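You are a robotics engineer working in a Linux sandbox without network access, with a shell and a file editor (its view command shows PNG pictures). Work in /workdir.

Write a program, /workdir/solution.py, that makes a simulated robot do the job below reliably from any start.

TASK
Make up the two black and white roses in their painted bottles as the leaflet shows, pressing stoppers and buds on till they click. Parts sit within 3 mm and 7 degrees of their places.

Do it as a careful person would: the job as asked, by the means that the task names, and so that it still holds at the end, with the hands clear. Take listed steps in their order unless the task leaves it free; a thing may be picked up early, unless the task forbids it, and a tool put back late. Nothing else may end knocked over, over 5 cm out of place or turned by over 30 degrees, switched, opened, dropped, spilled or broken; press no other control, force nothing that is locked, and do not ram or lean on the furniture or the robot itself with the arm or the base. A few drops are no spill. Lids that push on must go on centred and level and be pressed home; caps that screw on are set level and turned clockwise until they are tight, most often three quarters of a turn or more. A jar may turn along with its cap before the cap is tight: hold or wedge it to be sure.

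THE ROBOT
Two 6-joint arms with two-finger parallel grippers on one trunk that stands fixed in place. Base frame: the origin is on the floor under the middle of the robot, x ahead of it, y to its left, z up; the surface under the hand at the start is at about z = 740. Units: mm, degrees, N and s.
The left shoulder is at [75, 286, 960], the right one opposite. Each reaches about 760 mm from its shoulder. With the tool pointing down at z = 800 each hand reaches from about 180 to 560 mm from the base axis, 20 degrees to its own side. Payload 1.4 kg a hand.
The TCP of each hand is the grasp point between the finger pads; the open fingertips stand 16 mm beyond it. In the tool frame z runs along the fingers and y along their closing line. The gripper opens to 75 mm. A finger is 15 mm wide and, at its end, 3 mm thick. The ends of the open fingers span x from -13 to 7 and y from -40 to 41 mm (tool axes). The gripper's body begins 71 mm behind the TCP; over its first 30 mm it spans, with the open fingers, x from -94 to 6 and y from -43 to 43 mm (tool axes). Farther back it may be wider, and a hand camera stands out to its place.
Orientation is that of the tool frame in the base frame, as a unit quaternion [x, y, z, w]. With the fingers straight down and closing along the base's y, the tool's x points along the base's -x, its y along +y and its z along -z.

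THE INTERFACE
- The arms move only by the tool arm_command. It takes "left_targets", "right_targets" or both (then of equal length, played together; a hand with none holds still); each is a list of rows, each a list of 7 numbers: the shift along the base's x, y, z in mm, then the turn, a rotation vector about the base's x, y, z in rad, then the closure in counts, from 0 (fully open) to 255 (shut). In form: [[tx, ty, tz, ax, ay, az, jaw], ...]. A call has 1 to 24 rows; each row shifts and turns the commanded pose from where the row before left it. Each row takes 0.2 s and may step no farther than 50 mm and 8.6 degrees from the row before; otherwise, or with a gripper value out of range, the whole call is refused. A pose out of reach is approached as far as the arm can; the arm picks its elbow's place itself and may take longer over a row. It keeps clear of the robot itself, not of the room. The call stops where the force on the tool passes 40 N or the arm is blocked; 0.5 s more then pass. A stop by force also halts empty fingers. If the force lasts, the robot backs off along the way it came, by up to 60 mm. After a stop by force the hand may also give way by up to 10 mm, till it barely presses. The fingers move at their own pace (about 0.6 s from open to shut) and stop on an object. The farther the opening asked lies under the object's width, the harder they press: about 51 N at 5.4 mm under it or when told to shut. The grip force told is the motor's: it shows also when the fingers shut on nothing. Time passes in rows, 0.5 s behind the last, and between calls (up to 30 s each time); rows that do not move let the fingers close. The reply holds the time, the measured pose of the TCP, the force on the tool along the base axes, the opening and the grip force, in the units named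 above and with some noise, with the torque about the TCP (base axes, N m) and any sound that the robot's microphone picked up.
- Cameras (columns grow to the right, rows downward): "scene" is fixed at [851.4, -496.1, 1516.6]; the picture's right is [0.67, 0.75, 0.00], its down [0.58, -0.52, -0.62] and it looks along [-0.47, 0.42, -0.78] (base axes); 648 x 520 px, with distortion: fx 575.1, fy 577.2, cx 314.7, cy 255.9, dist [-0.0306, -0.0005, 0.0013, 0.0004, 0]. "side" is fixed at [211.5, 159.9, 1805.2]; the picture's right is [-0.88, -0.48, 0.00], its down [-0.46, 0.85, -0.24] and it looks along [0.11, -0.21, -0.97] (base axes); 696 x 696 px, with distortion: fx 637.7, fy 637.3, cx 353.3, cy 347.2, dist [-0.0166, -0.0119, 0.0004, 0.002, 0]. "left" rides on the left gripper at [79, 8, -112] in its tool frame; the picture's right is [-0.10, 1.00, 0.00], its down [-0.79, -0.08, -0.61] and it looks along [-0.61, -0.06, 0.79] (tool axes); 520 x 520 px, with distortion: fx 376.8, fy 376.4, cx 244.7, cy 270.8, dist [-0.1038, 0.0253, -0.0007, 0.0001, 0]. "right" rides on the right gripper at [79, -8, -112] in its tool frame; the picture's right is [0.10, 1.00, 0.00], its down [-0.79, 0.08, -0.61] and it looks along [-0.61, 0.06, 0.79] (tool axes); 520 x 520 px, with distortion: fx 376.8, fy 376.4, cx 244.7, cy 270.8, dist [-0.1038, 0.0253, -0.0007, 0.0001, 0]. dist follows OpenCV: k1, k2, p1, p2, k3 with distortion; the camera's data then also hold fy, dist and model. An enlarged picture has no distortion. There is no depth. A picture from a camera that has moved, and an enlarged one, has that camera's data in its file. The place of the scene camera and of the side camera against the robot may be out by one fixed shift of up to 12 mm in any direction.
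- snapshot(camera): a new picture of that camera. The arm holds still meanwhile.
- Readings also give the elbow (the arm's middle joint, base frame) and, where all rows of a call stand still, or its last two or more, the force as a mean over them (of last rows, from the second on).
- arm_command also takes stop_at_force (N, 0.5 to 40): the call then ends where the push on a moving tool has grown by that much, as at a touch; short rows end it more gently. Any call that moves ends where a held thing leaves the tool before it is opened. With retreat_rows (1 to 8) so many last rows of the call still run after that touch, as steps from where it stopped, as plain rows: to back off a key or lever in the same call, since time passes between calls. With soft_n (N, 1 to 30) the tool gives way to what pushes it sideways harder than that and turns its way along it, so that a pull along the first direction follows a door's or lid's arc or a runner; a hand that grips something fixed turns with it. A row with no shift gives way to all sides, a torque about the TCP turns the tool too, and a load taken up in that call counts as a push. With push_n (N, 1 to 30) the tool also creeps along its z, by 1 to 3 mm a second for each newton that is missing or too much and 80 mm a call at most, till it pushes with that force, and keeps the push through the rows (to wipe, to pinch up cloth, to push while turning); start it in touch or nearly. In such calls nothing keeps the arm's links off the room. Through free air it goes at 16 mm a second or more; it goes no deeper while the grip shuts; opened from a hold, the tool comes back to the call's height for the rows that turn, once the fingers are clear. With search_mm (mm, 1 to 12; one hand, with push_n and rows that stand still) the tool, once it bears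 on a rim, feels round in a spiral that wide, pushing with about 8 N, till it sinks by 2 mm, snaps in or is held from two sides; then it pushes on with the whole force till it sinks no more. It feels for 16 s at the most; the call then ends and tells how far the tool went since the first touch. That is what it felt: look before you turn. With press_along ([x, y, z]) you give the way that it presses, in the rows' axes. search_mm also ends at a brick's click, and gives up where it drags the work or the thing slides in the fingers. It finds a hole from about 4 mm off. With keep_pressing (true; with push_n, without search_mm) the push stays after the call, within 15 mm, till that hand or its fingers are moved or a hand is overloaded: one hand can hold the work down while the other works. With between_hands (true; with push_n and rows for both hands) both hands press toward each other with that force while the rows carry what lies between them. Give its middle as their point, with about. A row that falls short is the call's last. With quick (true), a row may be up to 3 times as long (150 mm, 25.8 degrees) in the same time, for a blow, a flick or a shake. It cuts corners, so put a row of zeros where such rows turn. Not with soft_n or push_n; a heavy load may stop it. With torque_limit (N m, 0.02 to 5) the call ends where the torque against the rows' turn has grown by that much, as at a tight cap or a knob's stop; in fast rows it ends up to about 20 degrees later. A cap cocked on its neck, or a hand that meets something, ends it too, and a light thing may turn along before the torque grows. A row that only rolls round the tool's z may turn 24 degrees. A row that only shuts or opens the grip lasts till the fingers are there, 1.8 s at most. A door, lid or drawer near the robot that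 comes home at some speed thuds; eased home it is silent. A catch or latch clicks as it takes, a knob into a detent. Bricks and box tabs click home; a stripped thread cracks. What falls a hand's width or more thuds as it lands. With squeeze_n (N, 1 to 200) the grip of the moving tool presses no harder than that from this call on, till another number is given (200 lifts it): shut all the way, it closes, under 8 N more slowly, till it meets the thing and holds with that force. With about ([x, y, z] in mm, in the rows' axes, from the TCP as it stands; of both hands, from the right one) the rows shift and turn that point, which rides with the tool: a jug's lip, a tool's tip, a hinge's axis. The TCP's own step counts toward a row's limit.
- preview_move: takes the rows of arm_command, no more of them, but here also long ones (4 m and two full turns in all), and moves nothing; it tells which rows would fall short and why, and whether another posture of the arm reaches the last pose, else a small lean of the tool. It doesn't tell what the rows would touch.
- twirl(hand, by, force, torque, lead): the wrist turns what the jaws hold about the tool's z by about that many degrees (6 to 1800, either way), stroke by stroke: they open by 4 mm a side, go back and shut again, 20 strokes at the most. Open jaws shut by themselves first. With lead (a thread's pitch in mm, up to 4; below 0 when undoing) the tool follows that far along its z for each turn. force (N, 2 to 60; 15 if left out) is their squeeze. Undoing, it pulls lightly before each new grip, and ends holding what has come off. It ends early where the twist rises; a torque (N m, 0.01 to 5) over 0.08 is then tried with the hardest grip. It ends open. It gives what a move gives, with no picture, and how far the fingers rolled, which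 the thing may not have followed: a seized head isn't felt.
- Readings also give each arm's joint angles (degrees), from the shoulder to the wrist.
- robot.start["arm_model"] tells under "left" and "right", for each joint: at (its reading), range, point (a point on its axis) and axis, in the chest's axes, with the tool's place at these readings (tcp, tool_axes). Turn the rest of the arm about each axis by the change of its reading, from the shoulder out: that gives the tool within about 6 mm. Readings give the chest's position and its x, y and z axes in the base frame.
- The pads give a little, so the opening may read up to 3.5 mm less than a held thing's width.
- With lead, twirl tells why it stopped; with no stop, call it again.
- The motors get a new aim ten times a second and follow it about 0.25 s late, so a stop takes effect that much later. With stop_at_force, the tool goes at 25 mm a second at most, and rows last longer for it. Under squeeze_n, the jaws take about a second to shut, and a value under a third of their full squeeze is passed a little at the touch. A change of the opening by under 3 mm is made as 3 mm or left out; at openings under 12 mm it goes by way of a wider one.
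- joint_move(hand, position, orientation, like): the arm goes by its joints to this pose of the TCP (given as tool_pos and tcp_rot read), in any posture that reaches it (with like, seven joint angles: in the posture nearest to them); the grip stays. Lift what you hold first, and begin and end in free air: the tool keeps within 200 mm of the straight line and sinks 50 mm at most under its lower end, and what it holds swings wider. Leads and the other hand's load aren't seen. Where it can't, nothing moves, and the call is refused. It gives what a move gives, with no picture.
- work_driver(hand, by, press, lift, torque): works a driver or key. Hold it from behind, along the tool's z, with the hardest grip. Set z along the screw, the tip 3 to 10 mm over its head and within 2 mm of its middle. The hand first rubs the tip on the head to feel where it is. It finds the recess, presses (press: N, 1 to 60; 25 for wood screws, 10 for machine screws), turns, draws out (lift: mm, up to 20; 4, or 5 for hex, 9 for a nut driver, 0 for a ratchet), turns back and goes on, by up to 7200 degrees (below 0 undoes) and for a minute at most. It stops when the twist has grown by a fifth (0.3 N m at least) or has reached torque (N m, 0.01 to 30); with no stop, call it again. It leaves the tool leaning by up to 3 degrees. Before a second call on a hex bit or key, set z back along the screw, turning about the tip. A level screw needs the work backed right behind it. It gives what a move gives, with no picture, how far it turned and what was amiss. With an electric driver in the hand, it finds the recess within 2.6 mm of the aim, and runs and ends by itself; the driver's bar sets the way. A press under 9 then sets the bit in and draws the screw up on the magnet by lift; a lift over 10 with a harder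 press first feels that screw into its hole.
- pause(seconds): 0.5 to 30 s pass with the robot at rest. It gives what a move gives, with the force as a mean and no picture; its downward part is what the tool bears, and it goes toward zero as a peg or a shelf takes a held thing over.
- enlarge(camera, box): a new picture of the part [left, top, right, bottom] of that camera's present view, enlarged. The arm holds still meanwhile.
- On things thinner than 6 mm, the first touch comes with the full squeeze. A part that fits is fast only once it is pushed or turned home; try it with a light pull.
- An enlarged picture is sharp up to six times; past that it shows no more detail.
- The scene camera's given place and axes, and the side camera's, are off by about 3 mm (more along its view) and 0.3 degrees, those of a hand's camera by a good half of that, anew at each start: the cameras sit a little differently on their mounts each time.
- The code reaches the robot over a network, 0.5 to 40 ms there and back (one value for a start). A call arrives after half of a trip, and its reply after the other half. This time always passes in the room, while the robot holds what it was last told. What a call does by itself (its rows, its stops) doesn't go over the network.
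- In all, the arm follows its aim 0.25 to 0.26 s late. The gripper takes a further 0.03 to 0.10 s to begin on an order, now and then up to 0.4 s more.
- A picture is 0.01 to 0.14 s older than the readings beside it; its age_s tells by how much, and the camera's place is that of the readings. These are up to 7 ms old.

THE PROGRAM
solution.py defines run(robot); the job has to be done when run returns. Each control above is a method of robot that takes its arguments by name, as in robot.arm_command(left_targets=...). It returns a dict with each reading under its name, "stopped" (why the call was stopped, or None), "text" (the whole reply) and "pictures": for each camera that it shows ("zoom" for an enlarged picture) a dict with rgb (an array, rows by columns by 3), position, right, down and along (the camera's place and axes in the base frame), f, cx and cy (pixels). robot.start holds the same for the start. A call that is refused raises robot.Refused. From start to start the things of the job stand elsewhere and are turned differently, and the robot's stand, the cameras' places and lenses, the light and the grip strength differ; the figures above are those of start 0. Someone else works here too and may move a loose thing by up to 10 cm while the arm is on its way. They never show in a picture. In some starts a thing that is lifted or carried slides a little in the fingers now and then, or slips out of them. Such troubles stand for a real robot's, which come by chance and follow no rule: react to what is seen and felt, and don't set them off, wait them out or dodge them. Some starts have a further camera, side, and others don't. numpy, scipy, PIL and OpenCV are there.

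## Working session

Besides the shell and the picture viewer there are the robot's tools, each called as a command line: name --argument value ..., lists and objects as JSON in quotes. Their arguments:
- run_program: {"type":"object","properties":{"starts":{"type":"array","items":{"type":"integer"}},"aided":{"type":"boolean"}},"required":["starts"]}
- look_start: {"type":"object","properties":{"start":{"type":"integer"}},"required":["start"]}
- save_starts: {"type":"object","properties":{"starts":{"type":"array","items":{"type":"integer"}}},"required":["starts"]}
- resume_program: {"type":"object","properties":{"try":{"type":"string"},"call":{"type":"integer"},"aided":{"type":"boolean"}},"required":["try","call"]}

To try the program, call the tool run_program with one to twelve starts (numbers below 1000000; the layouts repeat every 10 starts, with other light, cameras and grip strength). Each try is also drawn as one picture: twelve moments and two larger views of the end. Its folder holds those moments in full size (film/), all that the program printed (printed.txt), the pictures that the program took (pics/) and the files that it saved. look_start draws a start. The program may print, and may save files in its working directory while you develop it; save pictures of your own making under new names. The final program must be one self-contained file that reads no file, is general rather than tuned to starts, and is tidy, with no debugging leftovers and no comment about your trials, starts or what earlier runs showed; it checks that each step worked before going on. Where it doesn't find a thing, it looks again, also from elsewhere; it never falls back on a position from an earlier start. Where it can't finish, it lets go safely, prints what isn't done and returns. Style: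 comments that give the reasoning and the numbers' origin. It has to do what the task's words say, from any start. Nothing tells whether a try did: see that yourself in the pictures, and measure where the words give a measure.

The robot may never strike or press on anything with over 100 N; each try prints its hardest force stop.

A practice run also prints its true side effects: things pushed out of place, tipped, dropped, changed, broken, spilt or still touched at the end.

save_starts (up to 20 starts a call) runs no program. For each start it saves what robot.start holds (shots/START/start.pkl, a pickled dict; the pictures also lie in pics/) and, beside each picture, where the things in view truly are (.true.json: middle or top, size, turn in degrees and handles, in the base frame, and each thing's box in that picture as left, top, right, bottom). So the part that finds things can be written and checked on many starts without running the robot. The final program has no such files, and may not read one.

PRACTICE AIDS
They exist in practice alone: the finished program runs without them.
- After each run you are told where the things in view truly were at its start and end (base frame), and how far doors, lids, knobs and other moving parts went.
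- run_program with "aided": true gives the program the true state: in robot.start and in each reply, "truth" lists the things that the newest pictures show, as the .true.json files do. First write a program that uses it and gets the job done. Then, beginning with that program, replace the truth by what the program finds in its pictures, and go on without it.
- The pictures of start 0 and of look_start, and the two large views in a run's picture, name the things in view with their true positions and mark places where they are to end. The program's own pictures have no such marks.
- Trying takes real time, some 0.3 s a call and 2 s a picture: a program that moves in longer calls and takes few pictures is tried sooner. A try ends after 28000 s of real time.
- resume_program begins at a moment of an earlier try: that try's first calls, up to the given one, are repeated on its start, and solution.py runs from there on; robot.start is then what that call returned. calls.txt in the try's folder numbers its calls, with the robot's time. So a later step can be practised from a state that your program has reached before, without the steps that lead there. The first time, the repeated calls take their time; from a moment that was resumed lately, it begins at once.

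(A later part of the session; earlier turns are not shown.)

```bash
cd /workdir; cat src/h_kit.py src/j_bench.py
```

```text
# --------------------------------------------------------------------------------------
# The kit. Sizes were measured by fitting these shapes to close-ups. Every part has its own
# z along the way it stands in the finished rose, and z = 0 at its foot.
# --------------------------------------------------------------------------------------

def lathe(profile, count=20):
    return np.array([ring(max(r, 0.01), z, count) for r, z in profile])


def tube(radius, height):
    return lathe([(BORE, 0), (radius, 0), (radius, height), (BORE, height)])


def slab(outline, low, high):
    outline = np.array(outline, float)
    middle = outline.mean(0)
    return np.array([np.c_[middle + (outline - middle) * scale, np.full(len(outline), z)]
                     for scale, z in ((1e-3, low), (1, low), (1, high), (1e-3, high))])


def block(length, width, low, high, x=0.0):
    return slab(np.array([(1, 1), (-1, 1), (-1, -1), (1, -1)]) * [length / 2, width / 2] + [x, 0], low, high)


def cup_shape(petals, radius, height):
    """A bowl with a scalloped rim, each petal starting inside the last one, round a hub."""
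    across = np.tile(np.arange(-4, 4) / 4, petals)
    around = np.linspace(0, 2 * np.pi, 8 * petals, endpoint=False) - np.pi / petals
    levels = np.array([0, 0.08, 0.22, 0.45, 0.72, 1])[:, None]
    rise = levels * (1 - 0.13 * across ** 2 * levels)
    r = 6.6 + (radius - 6.6) * np.interp(rise, levels[:, 0], [0, 0.34, 0.57, 0.76, 0.9, 1])
    r += 0.6 * np.where(across == -1, 0, across) * rise
    outer, inner = (np.stack([(r - wall) * np.cos(around), (r - wall) * np.sin(around),
                              height * rise + wall * (1 - levels)], -1) for wall in (0, 1.2))
    return Shape(tube(6.6, 6), np.concatenate([outer, inner[::-1]]))


def leaf_blades():
    along = 39.2 * np.array([0, 0.1, 0.25, 0.4, 0.55, 0.7, 0.85, 1])
    half = np.array([1.6, 6.5, 9.5, 10.4, 9.8, 8, 5.1, 0.8])
    blade = slab(np.r_[np.c_[along, -half], np.c_[along, half][::-1]], -0.6, 0.6)
    blade = carry(pose(about(Y, -37.4), [6.2, 0, 4.6]), blade)
    return [blade, blade * [-1, -1, 1]]


class Hold:
    """A way to hold a part: the fingers close across its axis, on the hull with that number.

    width: its size between the fingers.  heights: where along the axis they may take it, and
    bite: how far they should reach past that place.  pitches: least, best and greatest lean of the
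    tool against the axis, negative toward the camera's side.  sides: the first direction from
    which it grips well and the step to the next (degrees).  cost: how much it is second best.
    """

    def __init__(self, width, heights, pitches, bite=5, sides=(0, 6), hull=0, cost=0):
        self.width, self.heights, self.pitches = width, heights, pitches
        self.bite, self.sides, self.hull, self.cost = bite, sides, hull, cost

    def grasps(self, rng, count, anyhow):
        """Random poses of the tool in the part's frame, and a cost for each. To be moved only, it may be
        taken anyhow: at any pitch, off the pads' middle, and so askew that it turns a little as they shut."""
        least, best, greatest = self.pitches
        pitch = rng.uniform(*((-180, 180) if anyhow else (least, greatest)), count)
        skew = rng.normal(size=(count, 3)) * 7 * anyhow * rng.integers(2, size=(count, 1))
        short = self.bite * rng.uniform(-1, 1, count).clip(0)
        R = turn(skew) @ about(Z, self.sides[0] + self.sides[1] * rng.integers(360, size=count)) @ about(Y, pitch) @ FLIP
        places = np.outer(rng.uniform(*self.heights, count), Z) - (TIP - self.bite + short)[:, None] * R[..., 2]
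        places += anyhow * rng.choice([-2.5, 0, 0, 2.5], (count, 1)) * R[..., 0]
        return pose(R, places), self.cost + 12 * short / self.bite + (norm(skew) if anyhow else 0.4 * np.abs(pitch - best))


class Kind:
    """What all parts of one sort have in common.

    hulls: convex solids round it.  period: after how many degrees it looks the same.
    squeeze: the grip (N) that it is held with.  rise: how much it adds to the stack on the stem.
    ledges: at what depths it can catch on its way in, and how far off centre it may be there.
    weight: in N, as the sag of the joints shows it; only that of the bottles matters.
    """

    def __init__(self, name, shape, hulls, holds, period=0, squeeze=12, rise=0, ledges=((0, 1.6),), weight=0):
        self.name, self.shape, self.hulls, self.holds = name, shape, hulls, holds
        self.period, self.squeeze, self.rise, self.ledges, self.weight = period, squeeze, rise, ledges, weight
        self.length = shape.vertices[:, 2].max()
        self.end_over_end = pose(about(X, 180), self.length * Z)
        wrap = ConvexHull(shape.vertices)
        self.rim = shape.vertices[wrap.vertices]
        # It can rest on each facet of its wrapping that has its centre of gravity over it.
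        centre = np.average(shape.triangles.mean(1), 0, shape.areas)
        downs, offsets = wrap.equations[:, :3], wrap.equations[:, 3]
        feet = centre - (downs @ centre + offsets)[:, None] * downs
        self.rests = downs[((feet @ downs.T + offsets).max(1) < 0.02) & (downs[:, 2] < 0.5)]
        # A few dozen points, well spread over its skin, stand for it when it is carried.
        start, end = shape.vertices[shape.ends.T]
        points = np.vstack([start + share * (end - start) for share in (0, 0.3, 0.7)])
        self.skin = points[:1]
        while len(self.skin) < 36:
            self.skin = np.vstack([self.skin, points[norm(points[:, None] - self.skin).min(1).argmax()]])

    def apart(self, R, other):
        """By how many degrees orientations differ, as far as that shows in the outline."""
        tilt = angle(R[..., 2], other[:, 2])
        return np.maximum(tilt, 90 - np.abs(angle(R[..., 0], other[:, 0]) - 90)) if self.period == 180 else tilt


def bottle(shoulder, top, heights):
    wall = [(21.3, 0), (22.8, 2), *shoulder, (11.5, top - 6), (12.3, top - 5), (12.3, top)]
    shape = Shape(lathe([(0, 0), *wall, (9.05, top), (9.05, top - 25), (0, top - 25)], 24))
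    hulls = [turned([(22.8, 0), *shoulder[:-1]]), turned([(11.5, top - 22), (11.5, top)])]
    return Kind("bottle", shape, hulls, [Hold(45.4, heights, (-80, -25, 35), 12)], squeeze=40,
                ledges=((0, 1.8), (5, 0.4)), weight=top / 110)


def cup(name, petals, radius, height):
    hull = turned([(6.6, 0), (0.7 * radius, 0.25 * height), (radius, 0.8 * height), (radius, height)])
    hold = Hold(2 * radius - 1, (height - 4.5, height - 3), (-65, -20, 35), sides=(0, 18 if petals % 2 else 6))
    return Kind(name, cup_shape(petals, radius, height), [hull], [hold], 360 // petals, squeeze=7, rise=6)


BORE, CORK, CAP_TOP, ROD_TOP, BUD_BORE = 3.55, 14.0, 26.0, 115.2, 10.0
BASE_HEIGHT, SOCKET_DEPTH, SLOT_DEPTH = 28.0, 16.0, 15.0
SOCKETS, SLOT = [(8, 52), (8, -52)], (-33, 0)

BASE = Kind("base", Shape(block(90, 190, 0, BASE_HEIGHT),
                          loops=[block(4.6, 51, 0, BASE_HEIGHT, SLOT[0])[2],
                                 *(ring(23.2, BASE_HEIGHT, 24, middle) for middle in SOCKETS)]),
            [box((-45, 45), (-95, 95), (0, BASE_HEIGHT))], [], 180)
PLATE = Kind("name plate", Shape(block(3.8, 50, 0, 40)), [box((-2, 2), (-25, 25), (0, 40))],
             [Hold(50, (29, 32), (-60, -25, 20), 6, (0, 180)), Hold(3.8, (32, 34), (-45, -25, 20), 9, (90, 180), cost=15)],
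             180, squeeze=20, ledges=((0, 0.4),))
TALL_BOTTLE = bottle([(22.8, 65), (20.8, 73), (16.7, 81), (12.7, 89), (11.5, 97)], 114.8, (42, 58))
SHORT_BOTTLE = bottle([(22.8, 48.4), (22.5, 56.4), (18.5, 64.4), (13.2, 72.4), (11.55, 80.4)], 94.8, (36, 48))
STEM = Kind("stopper stem",
            Shape(lathe([(0, 0), (6.45, 0), (7.95, 2.7), (7.95, CORK), (12.3, CORK), (12.3, CAP_TOP - 0.8),
                         (11.5, CAP_TOP), (2.95, CAP_TOP), (2.95, ROD_TOP - 1.8), (1.9, ROD_TOP), (0, ROD_TOP)])),
            [turned([(12.3, CORK), (12.3, CAP_TOP)]), turned([(3, CAP_TOP), (3, ROD_TOP)], count=6)],
            [Hold(5.9, (38, 46), (-68, -20, -8), hull=1), Hold(24.6, (21, 22), (-60, -45, 30), 4, cost=25)], squeeze=30)
CAP = Kind("cap of a stem", Shape(lathe([(0, CORK), (12.3, CORK), (12.3, CAP_TOP), (0, CAP_TOP)])), [], [])
SPRIG = Kind("leaf sprig", Shape(tube(6.6, 20), *leaf_blades()),
             [turned([(6.6, 0), (6.6, 20)], count=8), *(Solid(blade.reshape(-1, 3)) for blade in leaf_blades())],
             [Hold(13.2, (14.5, 16.5), (-55, -28, 20)), Hold(13.2, (17, 21), (-55, -28, 20), cost=25)], 180, rise=20)
SLEEVE = Kind("sleeve", Shape(tube(6.25, 28)), [turned([(6.25, 0), (6.25, 28)], count=8)],
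              [Hold(12.5, (17, 21), (-65, -25, 35)), Hold(12.5, (6, 17), (-65, -25, 35), cost=25)], rise=28)
CALYX = Kind("calyx", Shape(lathe([(BORE, 0), (6.57, 0), (7.9, 2.8), (11.6, 8), (11.6, 10), (BORE, 10)], 10)),
             [turned([(6.6, 0), (11.6, 8), (11.6, 10)], count=10)],
             [Hold(22.1, (8.5, 9.5), (-65, -15, 35), 4, (0, 36))], 36, rise=10)
LARGE_CUP = cup("large cup", 5, 28.25, 27)
MEDIUM_CUP = cup("medium cup", 5, 21.85, 27)
SMALL_CUP = cup("small cup", 4, 15.4, 24.6)
BUD = Kind("bud", Shape(lathe([(3.5, BUD_BORE), (3.5, 0.9), (4.4, 0), (6.2, 0), (8.4, 7.6), (8.55, 26),
                               (6.6, 30.8), (5, 30.8), (5, 31.8), (0, 31.8), (0, BUD_BORE)])),
           [turned([(6.2, 0), (8.5, 7.6), (8.5, 26), (6, 31.8)], count=8)],
           [Hold(17, (23, 27), (-70, -25, 35), 4), Hold(17, (9, 23), (-70, -25, 35), cost=25)], squeeze=15)
PRESSED = (STEM, BUD)


class Part(Body):
    """One thing of the job. T is None till it has been found."""

    def __init__(self, kind, colour, T=None):
        super().__init__(kind.shape, T, None if kind in (BASE, STEM, TALL_BOTTLE, SHORT_BOTTLE) else colour)
        self.kind, self.colour = kind, colour
        self.grip = None            # its pose in the tool's frame while it is held
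        self.host, self.seat = None, None       # what it goes on, and its pose there
        self.done = False
        self.last_seen = np.array([425, 0, 760])

    def __str__(self):
        return self.colour + " " + self.kind.name

    def solids(self):
        return [hull.at(self.T) for hull in self.kind.hulls]


# --------------------------------------------------------------------------------------
# The bench: the furniture and the parts.
# --------------------------------------------------------------------------------------

TABLE_TOP, BOARD_TOP = 740.0, 749.0
TABLE = box((200, 1300), (-900, 900), (600, TABLE_TOP))
# What has not been looked at counts as solid. On their way the arms also keep above the height of
# the small parts, since these may have been moved.
BEYOND = [box((200, 1300), (490, 900), (0, 875)), box((200, 1300), (-900, -490), (0, 875)),
          box((790, 1300), (-900, 900), (0, 1010))]
LOW_GROUND = box((200, 1300), (-900, 900), (600, BOARD_TOP + 28))
# The board and what is fixed on it, as measured in pictures from where the marble base first stands.
BOARD = box((-143, 150), (-360, 360), (-30, 0))
PEGS = [(x, side * y) for side in (1, -1)
        for x, y in ((5, 160), (-86, 160), (5, 240), (-86, 240), (96, 320), (5, 320), (-86, 320))]
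HOLDERS = {(PLATE, "black"): (120, 0, 3), (STEM, "black"): (100, 240, 3), (STEM, "white"): (100, -240, 3)}
BLOCKS = [box((108, 132), (-35, 35), (0, 17.7)), *(box((83, 117), (y - 17, y + 17), (0, 14.4)) for y in (240, -240))]
FITTINGS = [BOARD, *BLOCKS, *(turned([(4, 0), (4, 12)], peg, 6) for peg in PEGS)]


class Bench:
    def __init__(self):
        self.base = Part(BASE, "white")
        self.board = None           # the frame of the FITTINGS
        self.leaflet, self.clutter = UNSEEN[1], []
        self.parts = []             # in the leaflet's order
        self.add(PLATE, "black", self.base, pose(p=[*SLOT, BASE_HEIGHT - SLOT_DEPTH]))
        bottles = [self.add(kind, colour, self.base, pose(p=[*socket, BASE_HEIGHT - SOCKET_DEPTH]))
                   for kind, colour, socket in zip((TALL_BOTTLE, SHORT_BOTTLE), ("pink", "blue"), SOCKETS)]
        stems = [self.add(STEM, colour, host, pose(p=(host.kind.length - CORK) * Z))
                 for colour, host in zip(("black", "white"), bottles)]
        height = CAP_TOP
        for kind, *colours in ((SPRIG, "green", "green"), (SLEEVE, "green", "green"), (CALYX, "green", "green"),
                               (LARGE_CUP, "white", "black"), (MEDIUM_CUP, "black", "white"),
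                               (SMALL_CUP, "white", "black"), (BUD, "black", "white")):
            for colour, stem in zip(colours, stems):
                self.add(kind, colour, stem, pose(about(Z, 90), (ROD_TOP - BUD_BORE if kind is BUD else height) * Z))
            height += kind.rise

    def add(self, kind, colour, host, seat):
        part = Part(kind, colour)
        part.host, part.seat = host, seat
        self.parts.append(part)
        return part

    def standing(self, without=()):
        """All parts whose place is known and that no hand holds."""
        return [part for part in [self.base, *self.parts]
                if part.T is not None and part.grip is None and part not in without]

    def screens(self, without=()):
        """What may hide a part from a camera."""
        return self.standing(without) + [block.at(self.board) for block in BLOCKS]

    def solids(self, without=()):
        return [TABLE, *BEYOND, self.leaflet, *self.clutter, *(solid.at(self.board) for solid in FITTINGS),
                *(solid for part in self.standing(without) for solid in part.solids())]

    def place_of(self, part):
        """The pose that a part is to have: along its host's axis, and turned as the base is."""
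        host = part.host.T
        return pose(swing(self.base.T[:3, 2], host[:3, 2]) @ self.base.T[:3, :3], host[:3, 3]) @ part.seat

    def when_due(self, part):
        """The bench as it will stand when a part's turn has come, and that part on it."""
        later, number = Bench(), self.parts.index(part)
        later.base.T, later.board, later.leaflet, later.clutter = self.base.T, self.board, self.leaflet, self.clutter
        for n, (own, twin) in enumerate(zip(self.parts, later.parts)):
            twin.T = later.place_of(twin) if n < number and not own.done else own.T
        return later, later.parts[number]

    def neighbour(self, part):
        """The loose part that lies nearest to it, if that is near enough to be in a hand's way."""
        gaps = {other: clearance(other.solids(), carry(part.T, part.kind.skin)[None], 0.0, 80.0)[0]
                for other in self.standing([part]) if not other.done and other.kind not in (BASE, PLATE, STEM)}
        return min((other for other in gaps if gaps[other] < 70), key=gaps.get, default=None)

    def is_due(self, part):
        return all(other.done for other in self.parts[:self.parts.index(part)])

    def travel(self, part):
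        """How far it goes from the mouth of its hole, or the tip of the stem, to its place."""
        return part.host.kind.length - part.seat[2, 3]
```

```bash
cd /workdir; cat src/k_find.py src/i_survey.py
```

```text
# --------------------------------------------------------------------------------------
# Finding things. Every view votes with its colours on what fills each small cell of space;
# the outlines of a blob of cells tell which part it may be and how it lies; edges decide.
# --------------------------------------------------------------------------------------

CELL = 4.0
COLOURS = ("black", "white", "green", "pink", "blue", "yellow")
FOUND = 0.33        # the support that tells a part from chance edges, which reach about 0.2
LEAFLET_SLOPE, LEAFLET_WIDTH, LEAFLET_TOP = 60, 420, 1010


def views_of(views, point, radius, count):
    """The nearest views that have a ball round the point free of the robot, from differing sides."""
    ball = point + radius * np.vstack([np.eye(3), -np.eye(3)])
    shown = {}
    for view in views:
        pixels, depth = view.project(ball)
        shown[view] = (view.inside(pixels) & (depth > 50) & (sample(view.clear, pixels) > 0)).mean()
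    costs = {view: norm(view.eye - point) / share ** 2 for view, share in shown.items() if share > 0.6}
    chosen = []
    while costs and len(chosen) < count:
        chosen.append(min(costs, key=costs.get))
        costs = {view: cost * (1 + np.exp(-angle(view.eye - point, chosen[-1].eye - point) / 15))
                 for view, cost in costs.items() if view is not chosen[-1]}
    return chosen


def find_base(base, views):
    """Lay its outline over what looks white at the height of its top, then fit it either way round."""
    points = np.stack(grid(np.arange(230, 640, 12), np.arange(-300, 300, 12), [BASE_TOP]), 1)
    white = seen = 0
    for view in views:
        pixels, depth = view.project(points)
        shown = view.inside(pixels) & (depth > 50) & (sample(view.clear, pixels) > 0)
        white, seen = white + shown * sample(view.mask("white").astype(np.uint8), pixels).astype(int), seen + shown
    points = points[white > 0.55 * seen + 1]
    x, y, yaw = grid(np.arange(280, 590, 6), np.arange(-200, 200, 6), np.arange(-40, 41, 8))
    poses = pose(about(Z, yaw), np.c_[x, y, np.full(len(x), BOARD_TOP)])
    counts = (np.abs(carry(inv(poses), points)[..., :2]) < [45, 95]).all(2).sum(1)
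    best = counts >= counts.max() - 1
    middle = np.array([x[best].mean(), y[best].mean(), BOARD_TOP])
    tries = [Body(BASE.shape, pose(about(Z, yaw[best].mean() + half), middle)) for half in (0, 180)]
    for body in tries:
        fit([body], views_of(views, body.middle, 45, 7), [loose([10, 10, 1], 0.2, 4)], reach=14, starts=60, rounds=5)
    body = max(tries, key=lambda body: body.support)
    note("base", at=body.T[:3, 3], support=[body.support for body in tries])
    if body.support < FOUND:
        raise Trouble("the marble base is not in sight")
    base.T = body.T


def find_leaflet(points):
    """A wedge that holds the leaflet's stand, from the features printed on it."""
    points = points[(points[:, 0] > 560) & (np.abs(points[:, 1]) < 450) & (points[:, 2] > TABLE_TOP + 3)]
    on, normal = flat_patch(points, LEAFLET_SLOPE, 1.5, 8) if len(points) > 12 else (None, None)
    if normal is None:
        return UNSEEN[1]
    middle, along = points[on].mean(0), unit(np.cross(Z, normal))
    up = np.cross(normal, along)
    low, high = np.sort((points[on] - middle) @ along)[[0, -1]]
    ends = min(low - 8, high + 8 - LEAFLET_WIDTH), max(high + 8, low - 8 + LEAFLET_WIDTH)
    foot, top = ((z - middle[2]) / up[2] * up for z in (TABLE_TOP, LEAFLET_TOP))
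    note("leaflet", n=on.sum(), foot=middle + foot, span=[low, high], normal=normal * 100)
    return Solid([middle + end * along + corner for end in ends for corner in (foot, top, top - (top - foot)[2] * Z)])


def blobs(views, known):
    """The colour and the cells of each lump on the bench. known: colours and solids of things
    that are accounted for; where a view shows their colour in their place, it casts no vote."""
    axes = [np.arange(*ends, CELL) for ends in (*REGION.T, (TABLE_TOP + 4, TABLE_TOP + 54))]
    cells = np.stack(grid(*axes), 1).astype(np.float32)
    kinds = len(COLOURS)
    votes = np.zeros((len(cells), 2 * kinds + 2), np.uint8)      # for each colour, void for each, other, unseen
    for view in views:
        code = np.full(view.clear.shape, 2 * kinds, np.uint8)
        for n, colour in enumerate(COLOURS):
            explained = view.cover([solid for own, solid in known if own == colour])
            code[view.mask(colour)] = n + kinds * cv2.dilate(explained, np.ones((5, 5), np.uint8))[view.mask(colour)]
        code[view.clear == 0] = 2 * kinds + 1
        pixels, depth = view.project(cells)
        shown = np.flatnonzero(view.inside(pixels) & (depth > 50) & (depth < 750))
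        column, row = pixels[shown].round().astype(int).T
        votes[shown, code[row, column]] += 1
    total, out = votes[:, :-1].sum(1), []
    for n, colour in enumerate(COLOURS):
        filled = np.flatnonzero((votes[:, n] >= 3) & (votes[:, n] > 0.62 * (total - votes[:, n + kinds])))
        filled = filled[clearance([solid for _, solid in known], cells[filled, None], 0.0, 5.0) > 2]
        block = np.zeros([len(axis) for axis in axes], bool)
        block.flat[filled] = True
        labels = ndimage.label(block, np.ones((3, 3, 3)))[0].ravel()[filled]
        out += [(colour, cells[filled[labels == k]].astype(float)) for k in np.flatnonzero(np.bincount(labels) >= 6)]
    return out


def touching_planes(views, colour, cells, reach):
    """Planes through the cameras that touch the blob's outline in their pictures, as outward
    normals and offsets from the origin."""
    middle, planes = cells.mean(0), []
    ways = ring(1, 0, 12)[:, :2]
    for view in views_of(views, middle, 12, 8):
        pixels, depth = view.project(cells)
        core = np.zeros(view.clear.shape, np.uint8)
        cv2.fillConvexPoly(core, cv2.convexHull(pixels.round().astype(np.int32)), 1)
        near = cv2.distanceTransform(1 - core, cv2.DIST_L2, 3) < reach * view.f / depth.mean()
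        mask = (view.mask(colour, reach > 20) & near).astype(np.uint8) * view.clear
        mask = cv2.morphologyEx(mask, cv2.MORPH_OPEN, np.ones((3, 3)))
        labels = cv2.connectedComponents(mask)[1]
        shown = np.argwhere(np.isin(labels, labels[(core & mask) > 0]))[:, ::-1]
        if len(shown) < 12:
            continue
        tips = shown[(shown @ ways.T).argmax(0)]
        normals = unit(np.cross(view.rays(tips + ways @ [[0, 1], [-1, 0]] + 0.5 * ways), view.rays(tips + 0.5 * ways)))
        # Where the robot or the picture's border cuts the outline off, it is not the thing's own.
        whole = view.inside(tips + 2 * ways) & (sample(view.clear, tips + 2 * ways) > 0)
        planes.append(np.c_[normals, normals @ view.eye][whole])
    return np.vstack(planes + [np.zeros((0, 4))])


def poses_between(kind, planes, middle, rng, count=4):
    """A few differing poses in which a part touches the planes best, each with its misfit.
    Poses in which it can rest are favoured, and the first is always upright."""
    normals, offsets = planes[:, :3], planes[:, 3] - planes[:, :3] @ middle
    rim = kind.rim - kind.shape.middle

    def misfits(R):
        gaps = offsets - ((normals @ R).astype(np.float32) @ rim.T.astype(np.float32)).max(2)
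        shift = np.zeros((len(R), 3))
        for width in (20, 5, 2.5, 1.5):
            weight = 1 / (1 + ((gaps - shift @ normals.T) / width) ** 2)
            H = (weight @ (normals[:, :, None] * normals[:, None]).reshape(-1, 9)).reshape(-1, 3, 3) + 1e-3 * np.eye(3)
            shift = np.linalg.solve(H, ((weight * gaps) @ normals)[..., None])[..., 0]
        favour = 0.25 * (R[:, 2, 2] > 0.98) + 0.12 * ((R[:, 2] @ kind.rests.T).min(1) < -0.98)
        return np.log1p(((gaps - shift @ normals.T) / 1.5) ** 2).mean(1) - favour, shift

    upright = about(Z, np.arange(0, 360, 6))
    R = np.concatenate([upright, Rotation.random(700, random_state=0).as_matrix()])
    costs, out = misfits(R)[0], []
    for _ in range(count):
        best = R[costs[:None if out else len(upright)].argmin()]
        costs[kind.apart(R, best) < 35] = np.inf
        for width in (10, 4):
            tries = turn(rng.normal(size=(60, 3)) * width * (np.arange(60) > 0)[:, None]) @ best
            cost, shift = misfits(tries)
            best = tries[cost.argmin()]
        out.append((cost.min(), pose(best, middle + shift[cost.argmin()] - best @ kind.shape.middle)))
    return out


def stem_poses(bench, views, planes, middle, rng):
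    """Only a stem's cap has a colour. So it is tried standing there, and lying with the rod pointing every way."""
    cost, cap = min(poses_between(CAP, planes, middle, rng), key=lambda option: option[0])
    if cost > 1.5:
        return []
    middle, (yaw, tilt) = carry(cap, CAP.shape.middle), grid(np.arange(0, 360, 7.5), (81, 95, 109))
    R = np.concatenate([[np.eye(3)], about(Z, yaw) @ about(Y, tilt)])
    bodies = [Body(STEM.shape, T) for T in pose(R, middle - R @ CAP.shape.middle)]
    views = views_of(views, middle, 45, 4)
    for body in bodies:
        fit([body], views, [loose(3, 4)], bench.screens(), reach=7, starts=5, rounds=1)
    return [(cost, body.T) for body in sorted(bodies, key=lambda body: -body.support)[:2]]


def fit_part(part, views, others, shift=2.0, tilt=6.0):
    """Fit one part from about its pose. Petals and facets are tried at several turns."""
    period = part.kind.period if part.kind.period < 180 else 0
    tries = [Body(part.shape, part.T @ pose(about(Z, spin)), part.tint) for spin in np.arange(0, period or 1, 20)]
    for body in tries:
        fit([body], views, [loose(shift, tilt, 10, body.T)], others, reach=2 * shift + 1, starts=12)
    best = max(tries, key=lambda body: body.support)
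    part.T, part.support, part.supports, part.seen = best.T, best.support, best.supports, best.seen


def explain(bench, views, colour, cells, kinds, reach, rng):
    """Parts of the given kinds that the blob might be, each fitted to the edges."""
    if not kinds or np.ptp(cells, axis=0).max() > 170:
        return []
    # The cells end below a bottle's neck.
    planes = touching_planes(views, colour, cells, 85 if colour in ("pink", "blue") else reach)
    if len(planes) < 18:
        return []
    options = [(cost, kind, T) for kind in kinds - {STEM} for cost, T in poses_between(kind, planes, cells.mean(0), rng)]
    if STEM in kinds:
        options += [(cost, STEM, T) for cost, T in stem_poses(bench, views, planes, cells.mean(0), rng)]
    options.sort(key=lambda option: option[0])
    guesses = [Part(kind, colour, T) for cost, kind, T in options[:5] if cost < min(options[0][0] + 0.35, 1.5 + reach / 35)]
    for guess in guesses:
        fit_part(guess, views_of(views, guess.middle, 0.7 * guess.shape.radius, 6), bench.screens())
    note("lump", colour=colour, at=cells.mean(0), cells=len(cells), best=str([(o[1].name, round(float(o[0]), 2)) for o in options[:2]]), fits=str([(g.kind.name, round(float(g.support), 2)) for g in guesses]))
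    return guesses


def find_parts(bench, views, wanted):
    """Look for the wanted parts in the views; those not found are left without a pose."""
    rng = np.random.default_rng(0)
    for part in wanted:
        # Most are where they were last seen, or in their holders.
        holder = HOLDERS.get((part.kind, part.colour))
        if part.T is None and holder:
            part.T = bench.board @ pose(p=holder)
        if part.T is not None:
            near = views_of(views, part.middle, min(20, 0.7 * part.shape.radius), 6)
            fit_part(part, near, bench.screens([part]), 1.5, 1.5)
            note("as before", part, support=part.support)
            part.T = part.T if part.support > FOUND * (1 if holder else 1.2) else None
    known = [("white", bench.leaflet)] + [(part.colour, solid) for part in bench.standing() for solid in part.solids()]
    lumps = blobs(views, known)
    # Thin leaves fill no cells, so for what is still missing the outline is followed farther out.
    for reach in (14, 40):
        guesses = []
        for lump in lumps:
            kinds = {part.kind for part in wanted if part.T is None and part.colour == lump[0]}
            guesses += [(guess, lump) for guess in explain(bench, views, *lump, kinds, reach, rng)]
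        for guess, lump in sorted(guesses, key=lambda entry: -entry[0].support):
            free = [part for part in wanted if part.T is None and (part.kind, part.colour) == (guess.kind, guess.colour)]
            if free and guess.support > FOUND and any(lump is other for other in lumps):
                free[0].T, free[0].support = guess.T, guess.support
                lumps = [other for other in lumps
                         if other is not lump and norm(other[1].mean(0) - guess.middle) > 0.7 * guess.shape.radius]
    # Of two like parts, the one that lies farther left goes on the left rose.
    for one, two in itertools.combinations([part for part in wanted if part.T is not None], 2):
        if str(one) == str(two) and one.middle[1] < two.middle[1]:
            one.T, two.T = two.T, one.T
    # Whatever else is big enough to be real is kept clear of. Blobs come out too large and too
    # tall, and those along the near border are the floor beyond the table's edge.
    boxes = [box(*np.percentile(cells, [3, 97], 0).T.clip(None, 780) + [0, 0.1]) for _, cells in lumps if len(cells) > 400]
    middles = np.array([part.middle for part in bench.standing()])
    bench.clutter = [solid for solid in boxes if solid.distance(middles).min() > 25 and solid.low[0] > REGION[0, 0]]


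# --------------------------------------------------------------------------------------
# The survey: pictures of the whole bench from both hands, for calibrating and for finding.
# --------------------------------------------------------------------------------------

REGION = np.array([[235, -480], [770, 480]])        # where things of the job can lie
# Till it has been looked at, the bench counts as solid up to the top of the tallest part, and
# the leaflet as standing at its nearest.
UNSEEN = [box((200, 1200), (-900, 900), (0, 875)),
          Solid([(x, y, z) for x, z in ((620, 740), (770, 1010), (1100, 1010), (1100, 740)) for y in (-350, 350)])]


def survey_postures(arm, space, count, focus, rng):
    """Postures that between them show all of the arm's half of the bench from several sides,
    and the surroundings of the focus best."""
    targets = rng.uniform([280, -40, 760], [700, 420, 760], (12000, 3)) * [1, arm.side, 1]
    q, cameras = arm.vantages(targets, (240, 380), rng)
    keep = np.flatnonzero(cameras[:, 2, 3] > 960)
    keep = keep[space.gaps(q[keep]) > 20]
    q, cameras = q[keep], cameras[keep]
    x, y = grid(np.arange(*REGION[:, 0], 40), np.arange(-60, REGION[1, 1], 40))
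    cells = np.c_[x, y * arm.side, np.full(len(x), 760)]
    seen = carry(inv(cameras), cells)
    across, down = np.moveaxis(seen[..., :2] / np.maximum(seen[..., 2:], 1), -1, 0)
    clear = (down > -0.66) & (np.abs(across) < 0.6) & ((down < -0.12) | (np.abs(across) < 0.22) & (down < 0.3))
    sights = unit(cameras[:, None, :3, 3] - cells)
    worth = clear * (sights[..., 2] > 0.5) * np.minimum(330 / norm(seen), 1) ** 2
    worth *= np.where(norm((cells - focus)[:, :2]) < 110, 3, 1)
    chosen, novelty = [], np.ones(len(q))
    for _ in range(count):
        best = np.argmax(worth.sum(1) * novelty)
        chosen.append(q[best])
        worth *= np.where(clear[best], 0.7 * np.minimum(0.2 + angle(sights, sights[best]) / 40, 1), 1)
        novelty = np.minimum(novelty, norm(q - q[best]) / 70)
    tour = [arm.q]
    while chosen:
        tour.append(chosen.pop(int(np.abs(np.array(chosen) - tour[-1]).max(1).argmin())))
    return tour[1:]


def survey(arms, solids, count, focus, rng):
    views = []
    for arm, other in (arms, arms[::-1]):
        other.go(Space(other, solids, arm).path(PARKED, rng), 0)
        space = Space(arm, solids, other)
        for q in survey_postures(arm, space, count, focus, rng):
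            arm.go(space.path(q, rng))
            views.append(arm.look())
    return views
```

```bash
cd /workdir; cat src/c_move.py; cat tmp/e11.py; cat tmp/lg.sh; cat tmp/t83.py
```

```text
class Arm:
    """One arm: what it was told, what it reads, and where it truly is."""

    # A joint comes to rest this far behind its command (degrees), going down and going up. Friction
    # grows with the load: by the second table for each metre of lever that the hand's weight has.
    LAG = np.array([[0.50, 0.08, 0.62, 0.55, 0.56, 0.60], [0.53, 0.15, 0.14, 0.61, 0.62, 0.62]])
    LAG_GROWTH = np.array([[0, 3.4, 1.4, 5.1, 10.5, 6], [0, 2.5, 2.0, 3.0, 8, 5]])
    # A motor takes up its gear's play, and so reads this much too far, once its command leads by
    # about the second row's degrees. Both were measured by the shift of the hand's pictures.
    PLAY, PLAY_WIDTH = np.array([[0.17, 0.05, 0.04, 0.12, 0.12, 0.1], [0.13, 1.0, 0.8, 0.5, 0.5, 0.5]])
    # Degrees that each motor's loop gives to one N m (80 and 10 N m per radian), and that its gear adds.
    GIVE, FLEX = np.array([0.72] * 3 + [5.7] * 3), np.array([0.1] * 3 + [0.85] * 3)
    SLIP = np.array([0.15, 0.2, 0.4, 0.15, 0.06, 0.1])      # the scatter of one small step, degrees

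    def __init__(self, robot, name):
        self.robot, self.name = robot, name
        self.side = 1 if name == "left" else -1
        self.ideal = Chain(self.side)
        model = robot.start["arm_model"][name]
        self.limits = np.array(model["range"], float)[REAL_JOINTS]
        self.q = np.array(model["at"], float)[REAL_JOINTS]
        self.told, self.jaw = self.q.copy(), 0
        self.other, self.held, self.held_gap = None, None, 0.0
        self.pressing = self.clicked = False        # whether a click is awaited, and whether one was heard
        self.calls = 0                  # since its command was last set outright
        self.balance = np.ones(3)       # gains that take the colour cast out of its camera's pictures
        self.lens = robot.start["pictures"][name]
        self.given_mount = inv(self.ideal.forward(self.q)) @ camera_pose(self.lens)
        self.errors = Errors(self.side, self.given_mount)
        self.read(robot.start)

    def read(self, reply):
        """Take in a reply. Joints come in tenths of a degree; the tool's pose refines them."""
        coarse = np.array(reply[self.name + "_joint angles"], float)[REAL_JOINTS]
        tool = pose(Rotation.from_quat(reply[self.name + "_tcp_rot"]).as_matrix(), reply[self.name + "_tool_pos"])
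        noise = np.array([0.1] * 3 + [0.04] * 3 + [0.03] * 6)
        rows = np.vstack([self.ideal.jacobian(coarse), np.eye(6)]) / noise[:, None]
        misfit = np.r_[step_to(self.ideal.forward(coarse), tool), np.zeros(6)] / noise
        q = coarse + np.linalg.lstsq(rows, misfit, rcond=None)[0]
        self.q = q - self.PLAY * np.tanh((self.told - q) / self.PLAY_WIDTH)
        self.gap = reply[self.name + "_finger_gap"]
        self.grip = reply[self.name + "_finger_force"] #dev
        self.force = np.array(reply[self.name + "_contact_force"], float) #dev
        self.clicked |= any(sound in reply.get("text", "").partition("heard")[2] for sound in ("snap", "click"))

    @property
    def tool(self):
        return self.errors.tool(self.q)

    @property
    def parked(self):
        return np.abs(self.q - PARKED).max() < 4

    def trim(self, correction=None):
        """Move the arm's model so that it agrees with the pictures just here; with None, undo that."""
        chain = self.errors.chain
        chain.base = chain.home if correction is None else correction @ chain.base

    def play(self, path, rest=0, pace=1.0, **options):
        """Command the joints along a path, then stand still for so many rows. False if cut short."""
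        joints = [self.told]
        for q in path:
            ends = self.ideal.forward(np.linspace(joints[-1], q, 9))
            steps = step_to(ends[:-1], ends[1:])
            # A row may step 50 mm and 8.6 degrees; stay well under both.
            count = len(steps) * max(norm(steps[:, :3]).max() / 42, norm(steps[:, 3:]).max() / 7.5) / pace
            joints.extend(np.linspace(joints[-1], q, max(1, int(np.ceil(count))) + 1)[1:])
        joints = np.array(joints + [joints[-1]] * rest)
        poses = self.ideal.forward(joints)
        steps = step_to(poses[:-1], poses[1:])
        rows = [[*map(float, s[:3]), *map(float, np.radians(s[3:])), int(self.jaw)] for s in steps]
        for first in range(0, len(rows), 24):
            reply = self.robot.arm_command(**{self.name + "_targets": rows[first:first + 24]}, **options)
            self.told = joints[min(first + 24, len(rows))]
            self.read(reply)
            self.other.read(reply)          # an idle arm creeps toward its command
            self.calls += 1
            cut_short = reply["stopped"] or "out of reach" in reply["text"]
            if cut_short:
                note("cut short", why=str(reply["stopped"]), force=self.force)
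                self.take_up()
                self.other.take_up()
            if self.held:
                self.mind_load()
            if cut_short:
                return False
        return True

    def mind_load(self):
        part = self.held
        if self.gap < max(0.2 * self.held_gap, 1.5):
            self.held, part.last_seen, part.T, part.grip = None, self.tool[:3, 3], None, None
            raise Trouble("the %s slipped out of the fingers" % part)
        if self.gap < 0.75 * self.held_gap - 1:
            self.held_gap = self.gap
            raise Trouble("the %s slid in the fingers to where it is thinner" % part)
        if self.pressing and self.clicked:
            raise Click

    def take_up(self):
        """Set the command outright to where the arm is. A call that ends early leaves that of both
        arms somewhere unknown, and over many small steps it strays by some thousandths of a degree each."""
        self.told, self.calls = self.centred(), 0
        T = self.ideal.forward(self.told)
        try:
            self.read(self.robot.joint_move(hand=self.name, position=T[:3, 3].tolist(),
                                            orientation=Rotation.from_matrix(T[:3, :3]).as_quat().tolist(),
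                                            like=np.insert(self.told, 2, 0).tolist()))
        except self.robot.Refused:
            pass

    def set_gap(self, gap, rest=4, **options):
        self.jaw = int(round(255 * (1 - np.clip(gap, 0, OPEN) / OPEN)))
        self.play([], rest, **options)

    def lags(self, q):
        """How far each joint stays behind its command. It also sags under a part, which the controller ignores."""
        T, points, axes = self.ideal.frames(q)
        hand, part = ((np.cross(carry(T, [spot]) - points, Z) * axes).sum(-1)[..., None, :] / 1000
                      for spot in (Errors.HAND_MIDDLE, 0 * Z))
        weight = self.held.kind.weight if self.held else 0
        return self.LAG + self.LAG_GROWTH * np.abs(hand) + [[-1], [1]] * self.GIVE * weight * part

    def centred(self):
        """The command that leaves every joint in the middle of its friction band."""
        down, up = self.lags(self.q)
        return self.q + (up - down) / 2

    def relax(self, rest=1):
        """Take the load off whatever the tool bears on, and keep the joints from creeping."""
        self.play(np.linspace(self.told, self.centred(), 3)[1:], rest)

    def effect(self, point):
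        """How a point on the tool shifts and turns with each joint."""
        return self.errors.chain.jacobian(self.q + self.errors.bend(self.q), point)

    def go(self, path, rest=4, **options):
        """Run along the waypoints, each commanded far enough ahead, and come to rest at the last."""
        path = np.array(path)
        ways, lags = np.clip(np.diff(path, axis=0, prepend=[self.q]) / 0.1, -1, 1), self.lags(path)
        leads = ways * np.where(ways > 0, lags[:, 1], lags[:, 0])
        return self.play([self.q + leads[0], *(path + leads)], rest, **options)

    def line_to(self, goal, start=None, spacing=8.0):
        """The postures along the straight line of the tool to the goal."""
        start = self.tool if start is None else start
        step = step_to(start, goal)
        count = int(max(norm(step[:3]) / spacing, norm(step[3:]) / 3)) + 1
        return self.errors.joints(nudged(start, np.linspace(0, 1, count + 1)[1:, None] * step))

    def glide(self, goal, rest=3, spacing=8.0, **options):
        """Move the tool straight to the goal, at most so many mm a row."""
        path = self.line_to(goal, spacing=spacing)
        if np.isnan(path).any():
            raise Trouble("the %s arm cannot reach that far" % self.name)
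        return self.go(path, rest, **options)

    def settle(self, goal, point, within, turned_within=(2.5, 2.5, 2.5), way_on=Z, tries=14):
        """Work the tool toward the goal till a point on it is within so many mm along x, y and z.

        The joints stick and slip, so small steps are made by short pulses of the command, and the
        friction that each joint meets here is learnt on the way. The wrist steps most finely and
        makes up for the rest. A miss along way_on counts as a miss in height only.
        """
        scale = np.diag(1 / np.r_[np.ones(3) * within, turned_within])
        scale[:2, 2] = -scale[:2, :2] @ way_on[:2] / way_on[2]
        if self.calls > 60:
            self.take_up()
        middle, usual = self.centred(), self.lags(self.q).mean(0)
        band = np.tile(usual, (2, 1))
        choices = np.array(list(itertools.product((0, 1), repeat=6)))[1:]
        luck = np.random.default_rng(0).normal(size=(100, 1, 6))
        for _ in range(tries):
            tool, start = self.tool, self.q
            miss = scale @ np.r_[carry(goal, point) - carry(tool, point), step_to(tool, goal)[3:]]
            if max(norm(miss[:2]), np.abs(miss[2:]).max()) < 1:
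                return True
            # Among all sets of joints, move the one that is likeliest to end within the bounds.
            weight = np.array([1, 1, 1, 1.6, 1.6, 1.6])
            effect, miss = scale @ self.effect(carry(tool, point)) * weight[:, None], miss * weight
            steps = np.linalg.pinv(effect * choices[:, None]) @ miss * choices
            made = steps + luck * (self.SLIP + 0.1 * np.abs(steps)) * choices
            left = miss - made @ effect.T
            want = steps[np.argmax((1 / (1 + norm(left[..., :2]) ** 6 + (left[..., 2:] ** 6).sum(-1))).mean(0))]
            way = np.sign(want)
            sides = (way > 0).astype(int), np.arange(6)
            middle = np.where(way, self.centred(), middle)
            push = want + way * band[sides]
            # The motors' lag passes on little more than half of a pulse that lasts one row.
            short = np.abs(want) < 0.35
            rows = [middle + np.where(short, 0, push * share) for share in (0.6, 1)] if not short.all() else []
            self.play(rows + [middle + np.where(short, 1.8 * push, push), middle + want], 1)
            band[sides] += 0.7 * np.clip((want - (self.q - start)) * way, -0.2, np.where(short, 0.2, 0.5))
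            band = np.clip(band, 0.6 * usual, 1.6 * usual)
            middle = np.where((way != 0) | (np.abs(self.centred() - middle) > 0.6 * usual), self.centred(), middle)
        return False

    def dip(self, point, depth):
        """Lower a point on the tool by the shoulder alone, for then no other joint can stick or jump.
        Returns how far it sank. If it meets something, it bears on that with 4 N at most."""
        height, middle, shoulder = carry(self.tool, point)[2], self.centred(), np.eye(6)[1]
        per_mm, band = -1 / self.effect(carry(self.tool, point))[2, 1], self.lags(self.q).mean(0)
        for extra in (1, 3.5, 6, 8.5):          # the arm gives about 2 mm to each newton
            self.play(np.linspace(self.told, middle + shoulder * (band + (depth + extra) * per_mm), 4)[1:], 2)
            sunk = height - carry(self.tool, point)[2]
            if sunk > depth - 1:
                break
        return sunk

    def push_down(self, point, most):
        """Bear straight down on a point, harder and harder up to so many N, and ease off again.

        A lower command alone would also shove sideways, the wrist being so much softer than the
        arm. So each joint is commanded ahead by what it gives under its share of the force, and
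        the wrist steers against any drift that remains.
        """
        start, rest, effect = self.q, self.centred(), self.effect(point)[:3]
        torque, steer = np.degrees(-effect[2]) / 1000, np.zeros(6)
        flexed = effect @ (torque * self.FLEX)          # how the tool seems to move with each newton
        note("press", levers=torque * 1000, q=start)
        for force in np.arange(4, most + 1, 2.0):
            whole = self.play([rest + steer + force * torque * (self.GIVE + self.FLEX)], 1)
            moved = effect @ (self.q - start)
            drift = (moved - np.clip(moved[2] / flexed[2], 0, force - 4) * flexed)[:2]
            note("push", force=force, felt=self.force, moved=moved, drift=drift, steer=steer[3:5])
            if not whole or norm(drift) > 8:
                break
            steer[3:5] -= 0.7 * np.linalg.solve(effect[:2, 3:5], drift - unit(drift) * min(norm(drift), 1.0))
        self.play(np.linspace(self.told, rest, 6)[1:], 1)

    def solids(self):
        tool = self.tool
        return [solid.at(tool) for solid in finger_solids(self.gap) + HAND_SOLIDS]

    def vantages(self, targets, distances, rng):
        """Random postures that put each target into the upper part of the camera's picture, clear
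        of the fingers. Returns them (NaN if out of reach) and the camera's poses."""
        count, mount = len(targets), self.errors.mount
        along = unit(rng.normal(size=(count, 3)))
        along[:, 2] = -np.abs(along[:, 2])
        in_camera = np.c_[rng.uniform(-0.3, 0.3, count), rng.uniform(-0.48, -0.22, count), np.ones(count)]
        R = turn(along * rng.uniform(-180, 180, (count, 1))) @ swing(in_camera @ mount[:3, :3].T, along)
        eyes = targets - along * rng.uniform(*distances, (count, 1))
        T = pose(R, eyes - R @ mount[:3, 3])
        return self.errors.joints(T), T @ mount

    def look(self, point=None, width=None):
        """A picture from the hand's camera: all of it, or so many mm wide round a point."""
        T = self.tool @ self.errors.mount
        if point is None:
            picture = self.robot.snapshot(camera=self.name)["pictures"][self.name]
        else:
            lens, seen = self.lens, carry(inv(T), point)
            flat = seen[:2] / seen[2]
            middle = lens["f"] * flat * (1 + lens["dist"][0] * flat @ flat) + [lens["cx"], lens["cy"]]
            size = np.array(lens["rgb"].shape[1::-1])
            # Past six times an enlargement shows no more detail.
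            half = int(np.clip(lens["f"] * width / seen[2] / 2, size.min() / 12, size.min() / 2 - 2))
            middle = np.clip(middle, half, size - half - 1).astype(int)
            corners = [int(c) for c in (*(middle - half), *(middle + half))]
            picture = self.robot.enlarge(camera=self.name, box=corners)["pictures"]["zoom"]
        return View(picture, T, self)

RESUME=None;MAXT=9
_run=run;_init=Job.__init__
def _new(self,robot):
    if RESUME: self.__dict__.update(restore(RESUME).__dict__)
    else: _init(self,robot)
    JOB[0]=self
Job.__init__=_new
def run(robot):
    robot=SPY[0]=Spy(robot)
    try:
        _run(robot)
        print('calls',robot.calls,'clock',robot.clock)
    except BaseException as e:
        print(type(e).__name__,e,[f.name+str(f.lineno) for f in traceback.extract_tb(e.__traceback__)],robot.calls)
        tb=e.__traceback__
        while tb.tb_next: tb=tb.tb_next
        open('locals.txt','w').write('\n'.join('%s=%s'%(k,str(v)[:300]) for k,v in tb.tb_frame.f_locals.items()))
    pickle.dump(robot.log,open('calls.pkl','wb'))
#!/bin/bash
# lg.sh start from to : log lines by call number, shortened
d=$(ls -d /workdir/runs/*_start$1 | tail -1)
awk -v a=$2 -v b=$3 '$1>=a && $1<=b' $d/log.txt | grep -v -E "${4:- push }" | sed -E 's/^ *([0-9]+) +[0-9.]+ /\1 /; s/-0\.0([],])/0\1/g; s/\.0([], ])/\1/g; s/([[,=-])0\./\1./g; s/(black|white|green|pink|blue) //; s/support=/S/; s/seen=/V/; s/  / /g' | cut -c1-${5:-230}
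from dev import *
import dev
def ck(s,lo,hi,run='*'):
    d=pickle.load(open(sorted(glob.glob(f'/workdir/runs/{run}_start{s}'))[-1]+'/survey.pkl','rb'))
    class U(Up):
        def persistent_load(s,p): return Fake(d['start']) if p=='robot' else super().persistent_load(p)
    return [U(open(f,'rb')).load() for f in cks(s,run) if lo<=int(f.split('/')[-1][:-4])<=hi]
if __name__=='__main__':
  for s,lo,hi in ((83,532,532),(83,625,625),(73,430,430),(73,523,523)):
    for job,c in ck(s,lo,hi,'027'):
        p=next(p for p in job.bench.parts if not p.done);pl=job.plan
        def room(g,op):
            hand=hand_spheres(op,1);return clearance(p.kind.hulls[1:],carry(g,hand[:,:3]),hand[:,3])
        print(s,c,'failed plan: room %.1f'%room(pl.grasp[None],pl.opening)[0],'tip',carry(pl.grasp,11*Z).round(1),p.middle.round())
        P=job.planner(p)
        for arm,hold,g,op,cost in P.grips():
            r=np.array([room(x[None],o)[0] for x,o in zip(g,op)]);i=np.argsort(-r)[:3]
            print('  ',arm.name,hold.heights,len(g),'room best',r[i].round(1),'cost',cost[i].round(),'cheapest',cost.min().round(),r[cost.argmin()].round(1))
        for k in range(2):
            t=time.time();pl=P.plan();print('   plan room %.1f'%room(pl.grasp[None],pl.opening)[0],pl.opening,carry(pl.grasp,11*Z).round(1),'pitch %d'%np.degrees(np.arctan2(pl.grasp[2,0],-pl.grasp[2,2])),'%.0fs'%(time.time()-t))
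```

```bash
cd /workdir; tmp/lg.sh 153 825 900 | cut -c1-260 | head -50; echo ------; tmp/lg.sh 163 1150 1260 | head -50
```

```text
831 compare large cup S[[.61,.66],[.74,.64],[.66,.62]] V[[.63,.64],[.14,.21],[.3,.19]] fits=1 moved=[1,.2,.7,.2,-.3,.1] host=[.7,.7,.5,-.1,0,0] slip=[-1.7,1.1,-.9] #93
831 check large cup off=[.3,-.5,.2,.3,-.3,0] tilt=.2 
831 attempt medium cup 
838 inspect medium cup S[.6] moved=[.5,.3,-.2] tilt=52 #94
838 plan medium cup arm=right pitch=-59.8 width=42.7 opening=49.7 drop=4.5 cost=76.8 goal=[481.8,89.1,952.5] tilt=.1 
842 approach medium cup S.63 V[.57] moved=[-.7,.1,-.2,.4,0,-.5] #95
853 at grasp miss=[-.3,-1.5,-3.3,-1,-.3,-.9] 
854 shut gap=41.2 grip=4.8 
856 grip medium cup S[.53,.53] V[.36] moved=[-.5,1.3,.3,-1.8,1.2,2] gap=41.2 #96
862 compare medium cup S[[.65,.74],[.72,.75],[.66,.61]] V[[.36,.26],[.08,.16],[.63,.52]] fits=1 moved=[.5,.1,.1,.3,-.1,-.1] host=[1.8,-.3,-1.6,-.2,0,0] slip=[-.9,-2,.6] #97
864 cut short why=stopped in row 3 (right hand): the held thing left the tool; the commanded pose is now the measured one force=[-.8,-.4,-.4] 
866 TROUBLE what=Trouble('the medium cup slid in the fingers to where it is thinner') where=['<lambda>2438', 'advance2402', 'put_in2341', 'enter2292', 'line_up2265', 'settle518', 'play410', 'mind_load422'] 
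866 attempt medium cup 
867 TROUBLE what=Trouble('the medium cup slipped out of the fingers') where=['<lambda>2438', 'advance2377', 'back_off1970', 'glide482', 'go468', 'play410', 'mind_load419'] 
867 attempt medium cup 
------
1153 compare small cup S[[.67,.63],[.29,.69],[.69,.65]] V[[.4,.6],[.03,.2],[.36,.61]] fits=1 moved=[.5,-.2,1.6,.7,-.6,1.2] host=[.2,-.6,.3,.2,-.5,0] slip=[-1.2,1.1,.2] #130
1153 check small cup off=[.1,.3,1.3,.5,-.1,0] tilt=.5 
1153 attempt bud 
1160 inspect bud S[.67,.47] moved=[-1.1,.5,1] tilt=90.3 #131
1160 plan bud arm=left pitch=-56.4 width=17 opening=33 drop=.5 cost=44.8 goal=[481.9,89,967.6] tilt=.2 
1163 approach bud S.54 V[.55] moved=[-1.2,.4,.2,-1,.4,-.7] #132
1174 at grasp miss=[-.7,.4,-1.1,.2,.6,.9] 
1175 shut gap=14.8 grip=9.4 
1177 grip bud S[.31,.31] V[.45] moved=[1,1.4,1.3,-.7,-2.1,.9] gap=14.8 #133
1177 replan drop=.5 cost=.6 goal=[481.9,89,967.6] slid=[-3.1,1.4,2.5,-1.1,-3.3,.6] 
1184 compare bud S[[.67,.73],[0,.52],[.75,.74]] V[[.4,.44],[0,.08],[.42,.39]] fits=1 moved=[0,2.4,-.5,8.6,5,-.5] host=[1,-1.9,.2,-.3,-.2,0] slip=[-2,.9,-.9] #134
1197 settled ok=True miss=[.1,.2,-.3,.5,.3,-.2] 
1199 compare bud S[[.63,.48],[0,0],[.69,.6]] V[[.31,.45],[0,0],[.26,.38]] fits=1 moved=[-1.3,.5,-.4,1,2,-.2] host=[.3,-.6,0,0,0,0] slip=[-.3,.2,-.1] #135
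1199 lined miss=[-1.6,1.3,1.8,1.5,2.2,0] aim=[-1.5,1.3,0] 
1203 settled ok=True miss=[.5,0,-.9,.2,.1,0] 
1205 compare bud S[[.64,.64],[0,0],[.6,.67]] V[[.3,.46],[0,0],[.26,.37]] fits=1 moved=[.9,-.7,-.3,-.5,-1.3,.1] host=[-.2,0,.1,0,0,0] slip=[.5,-.6,0] #136
1205 lined miss=[1.5,-.7,1.2,-.3,-1.2,0] aim=[1.5,-.7,0] 
1207 settled ok=True miss=[-.2,-.6,.3,-.5,-1,.3] 
1209 compare bud S[[.73,.63],[0,.27],[.64,.62]] V[[.32,.47],[0,.03],[.27,.38]] fits=1 moved=[.3,-.1,0,.2,-.1,0] host=[-.5,-.3,.1,0,0,0] slip=[0,.2,.1] #137
1209 lined miss=[.6,-.4,2.7,-.3,-1.1,0] aim=[.6,-.4,0] 
1210 dipped force=[-2.7,1.9,.2] off=[.6,-.4,2.7,-.3,-1.1,0] passed=True 
1211 cut short why=stopped in row 3 (left hand): the held thing left the tool; the commanded pose is now the measured one force=[-.7,0,-.5] 
1213 TROUBLE what=Trouble('the bud slipped out of the fingers') where=['<lambda>2438', 'advance2402', 'put_in2341', 'enter2296', 'relax457', 'play410', 'mind_load419'] 
1213 attempt bud 
```

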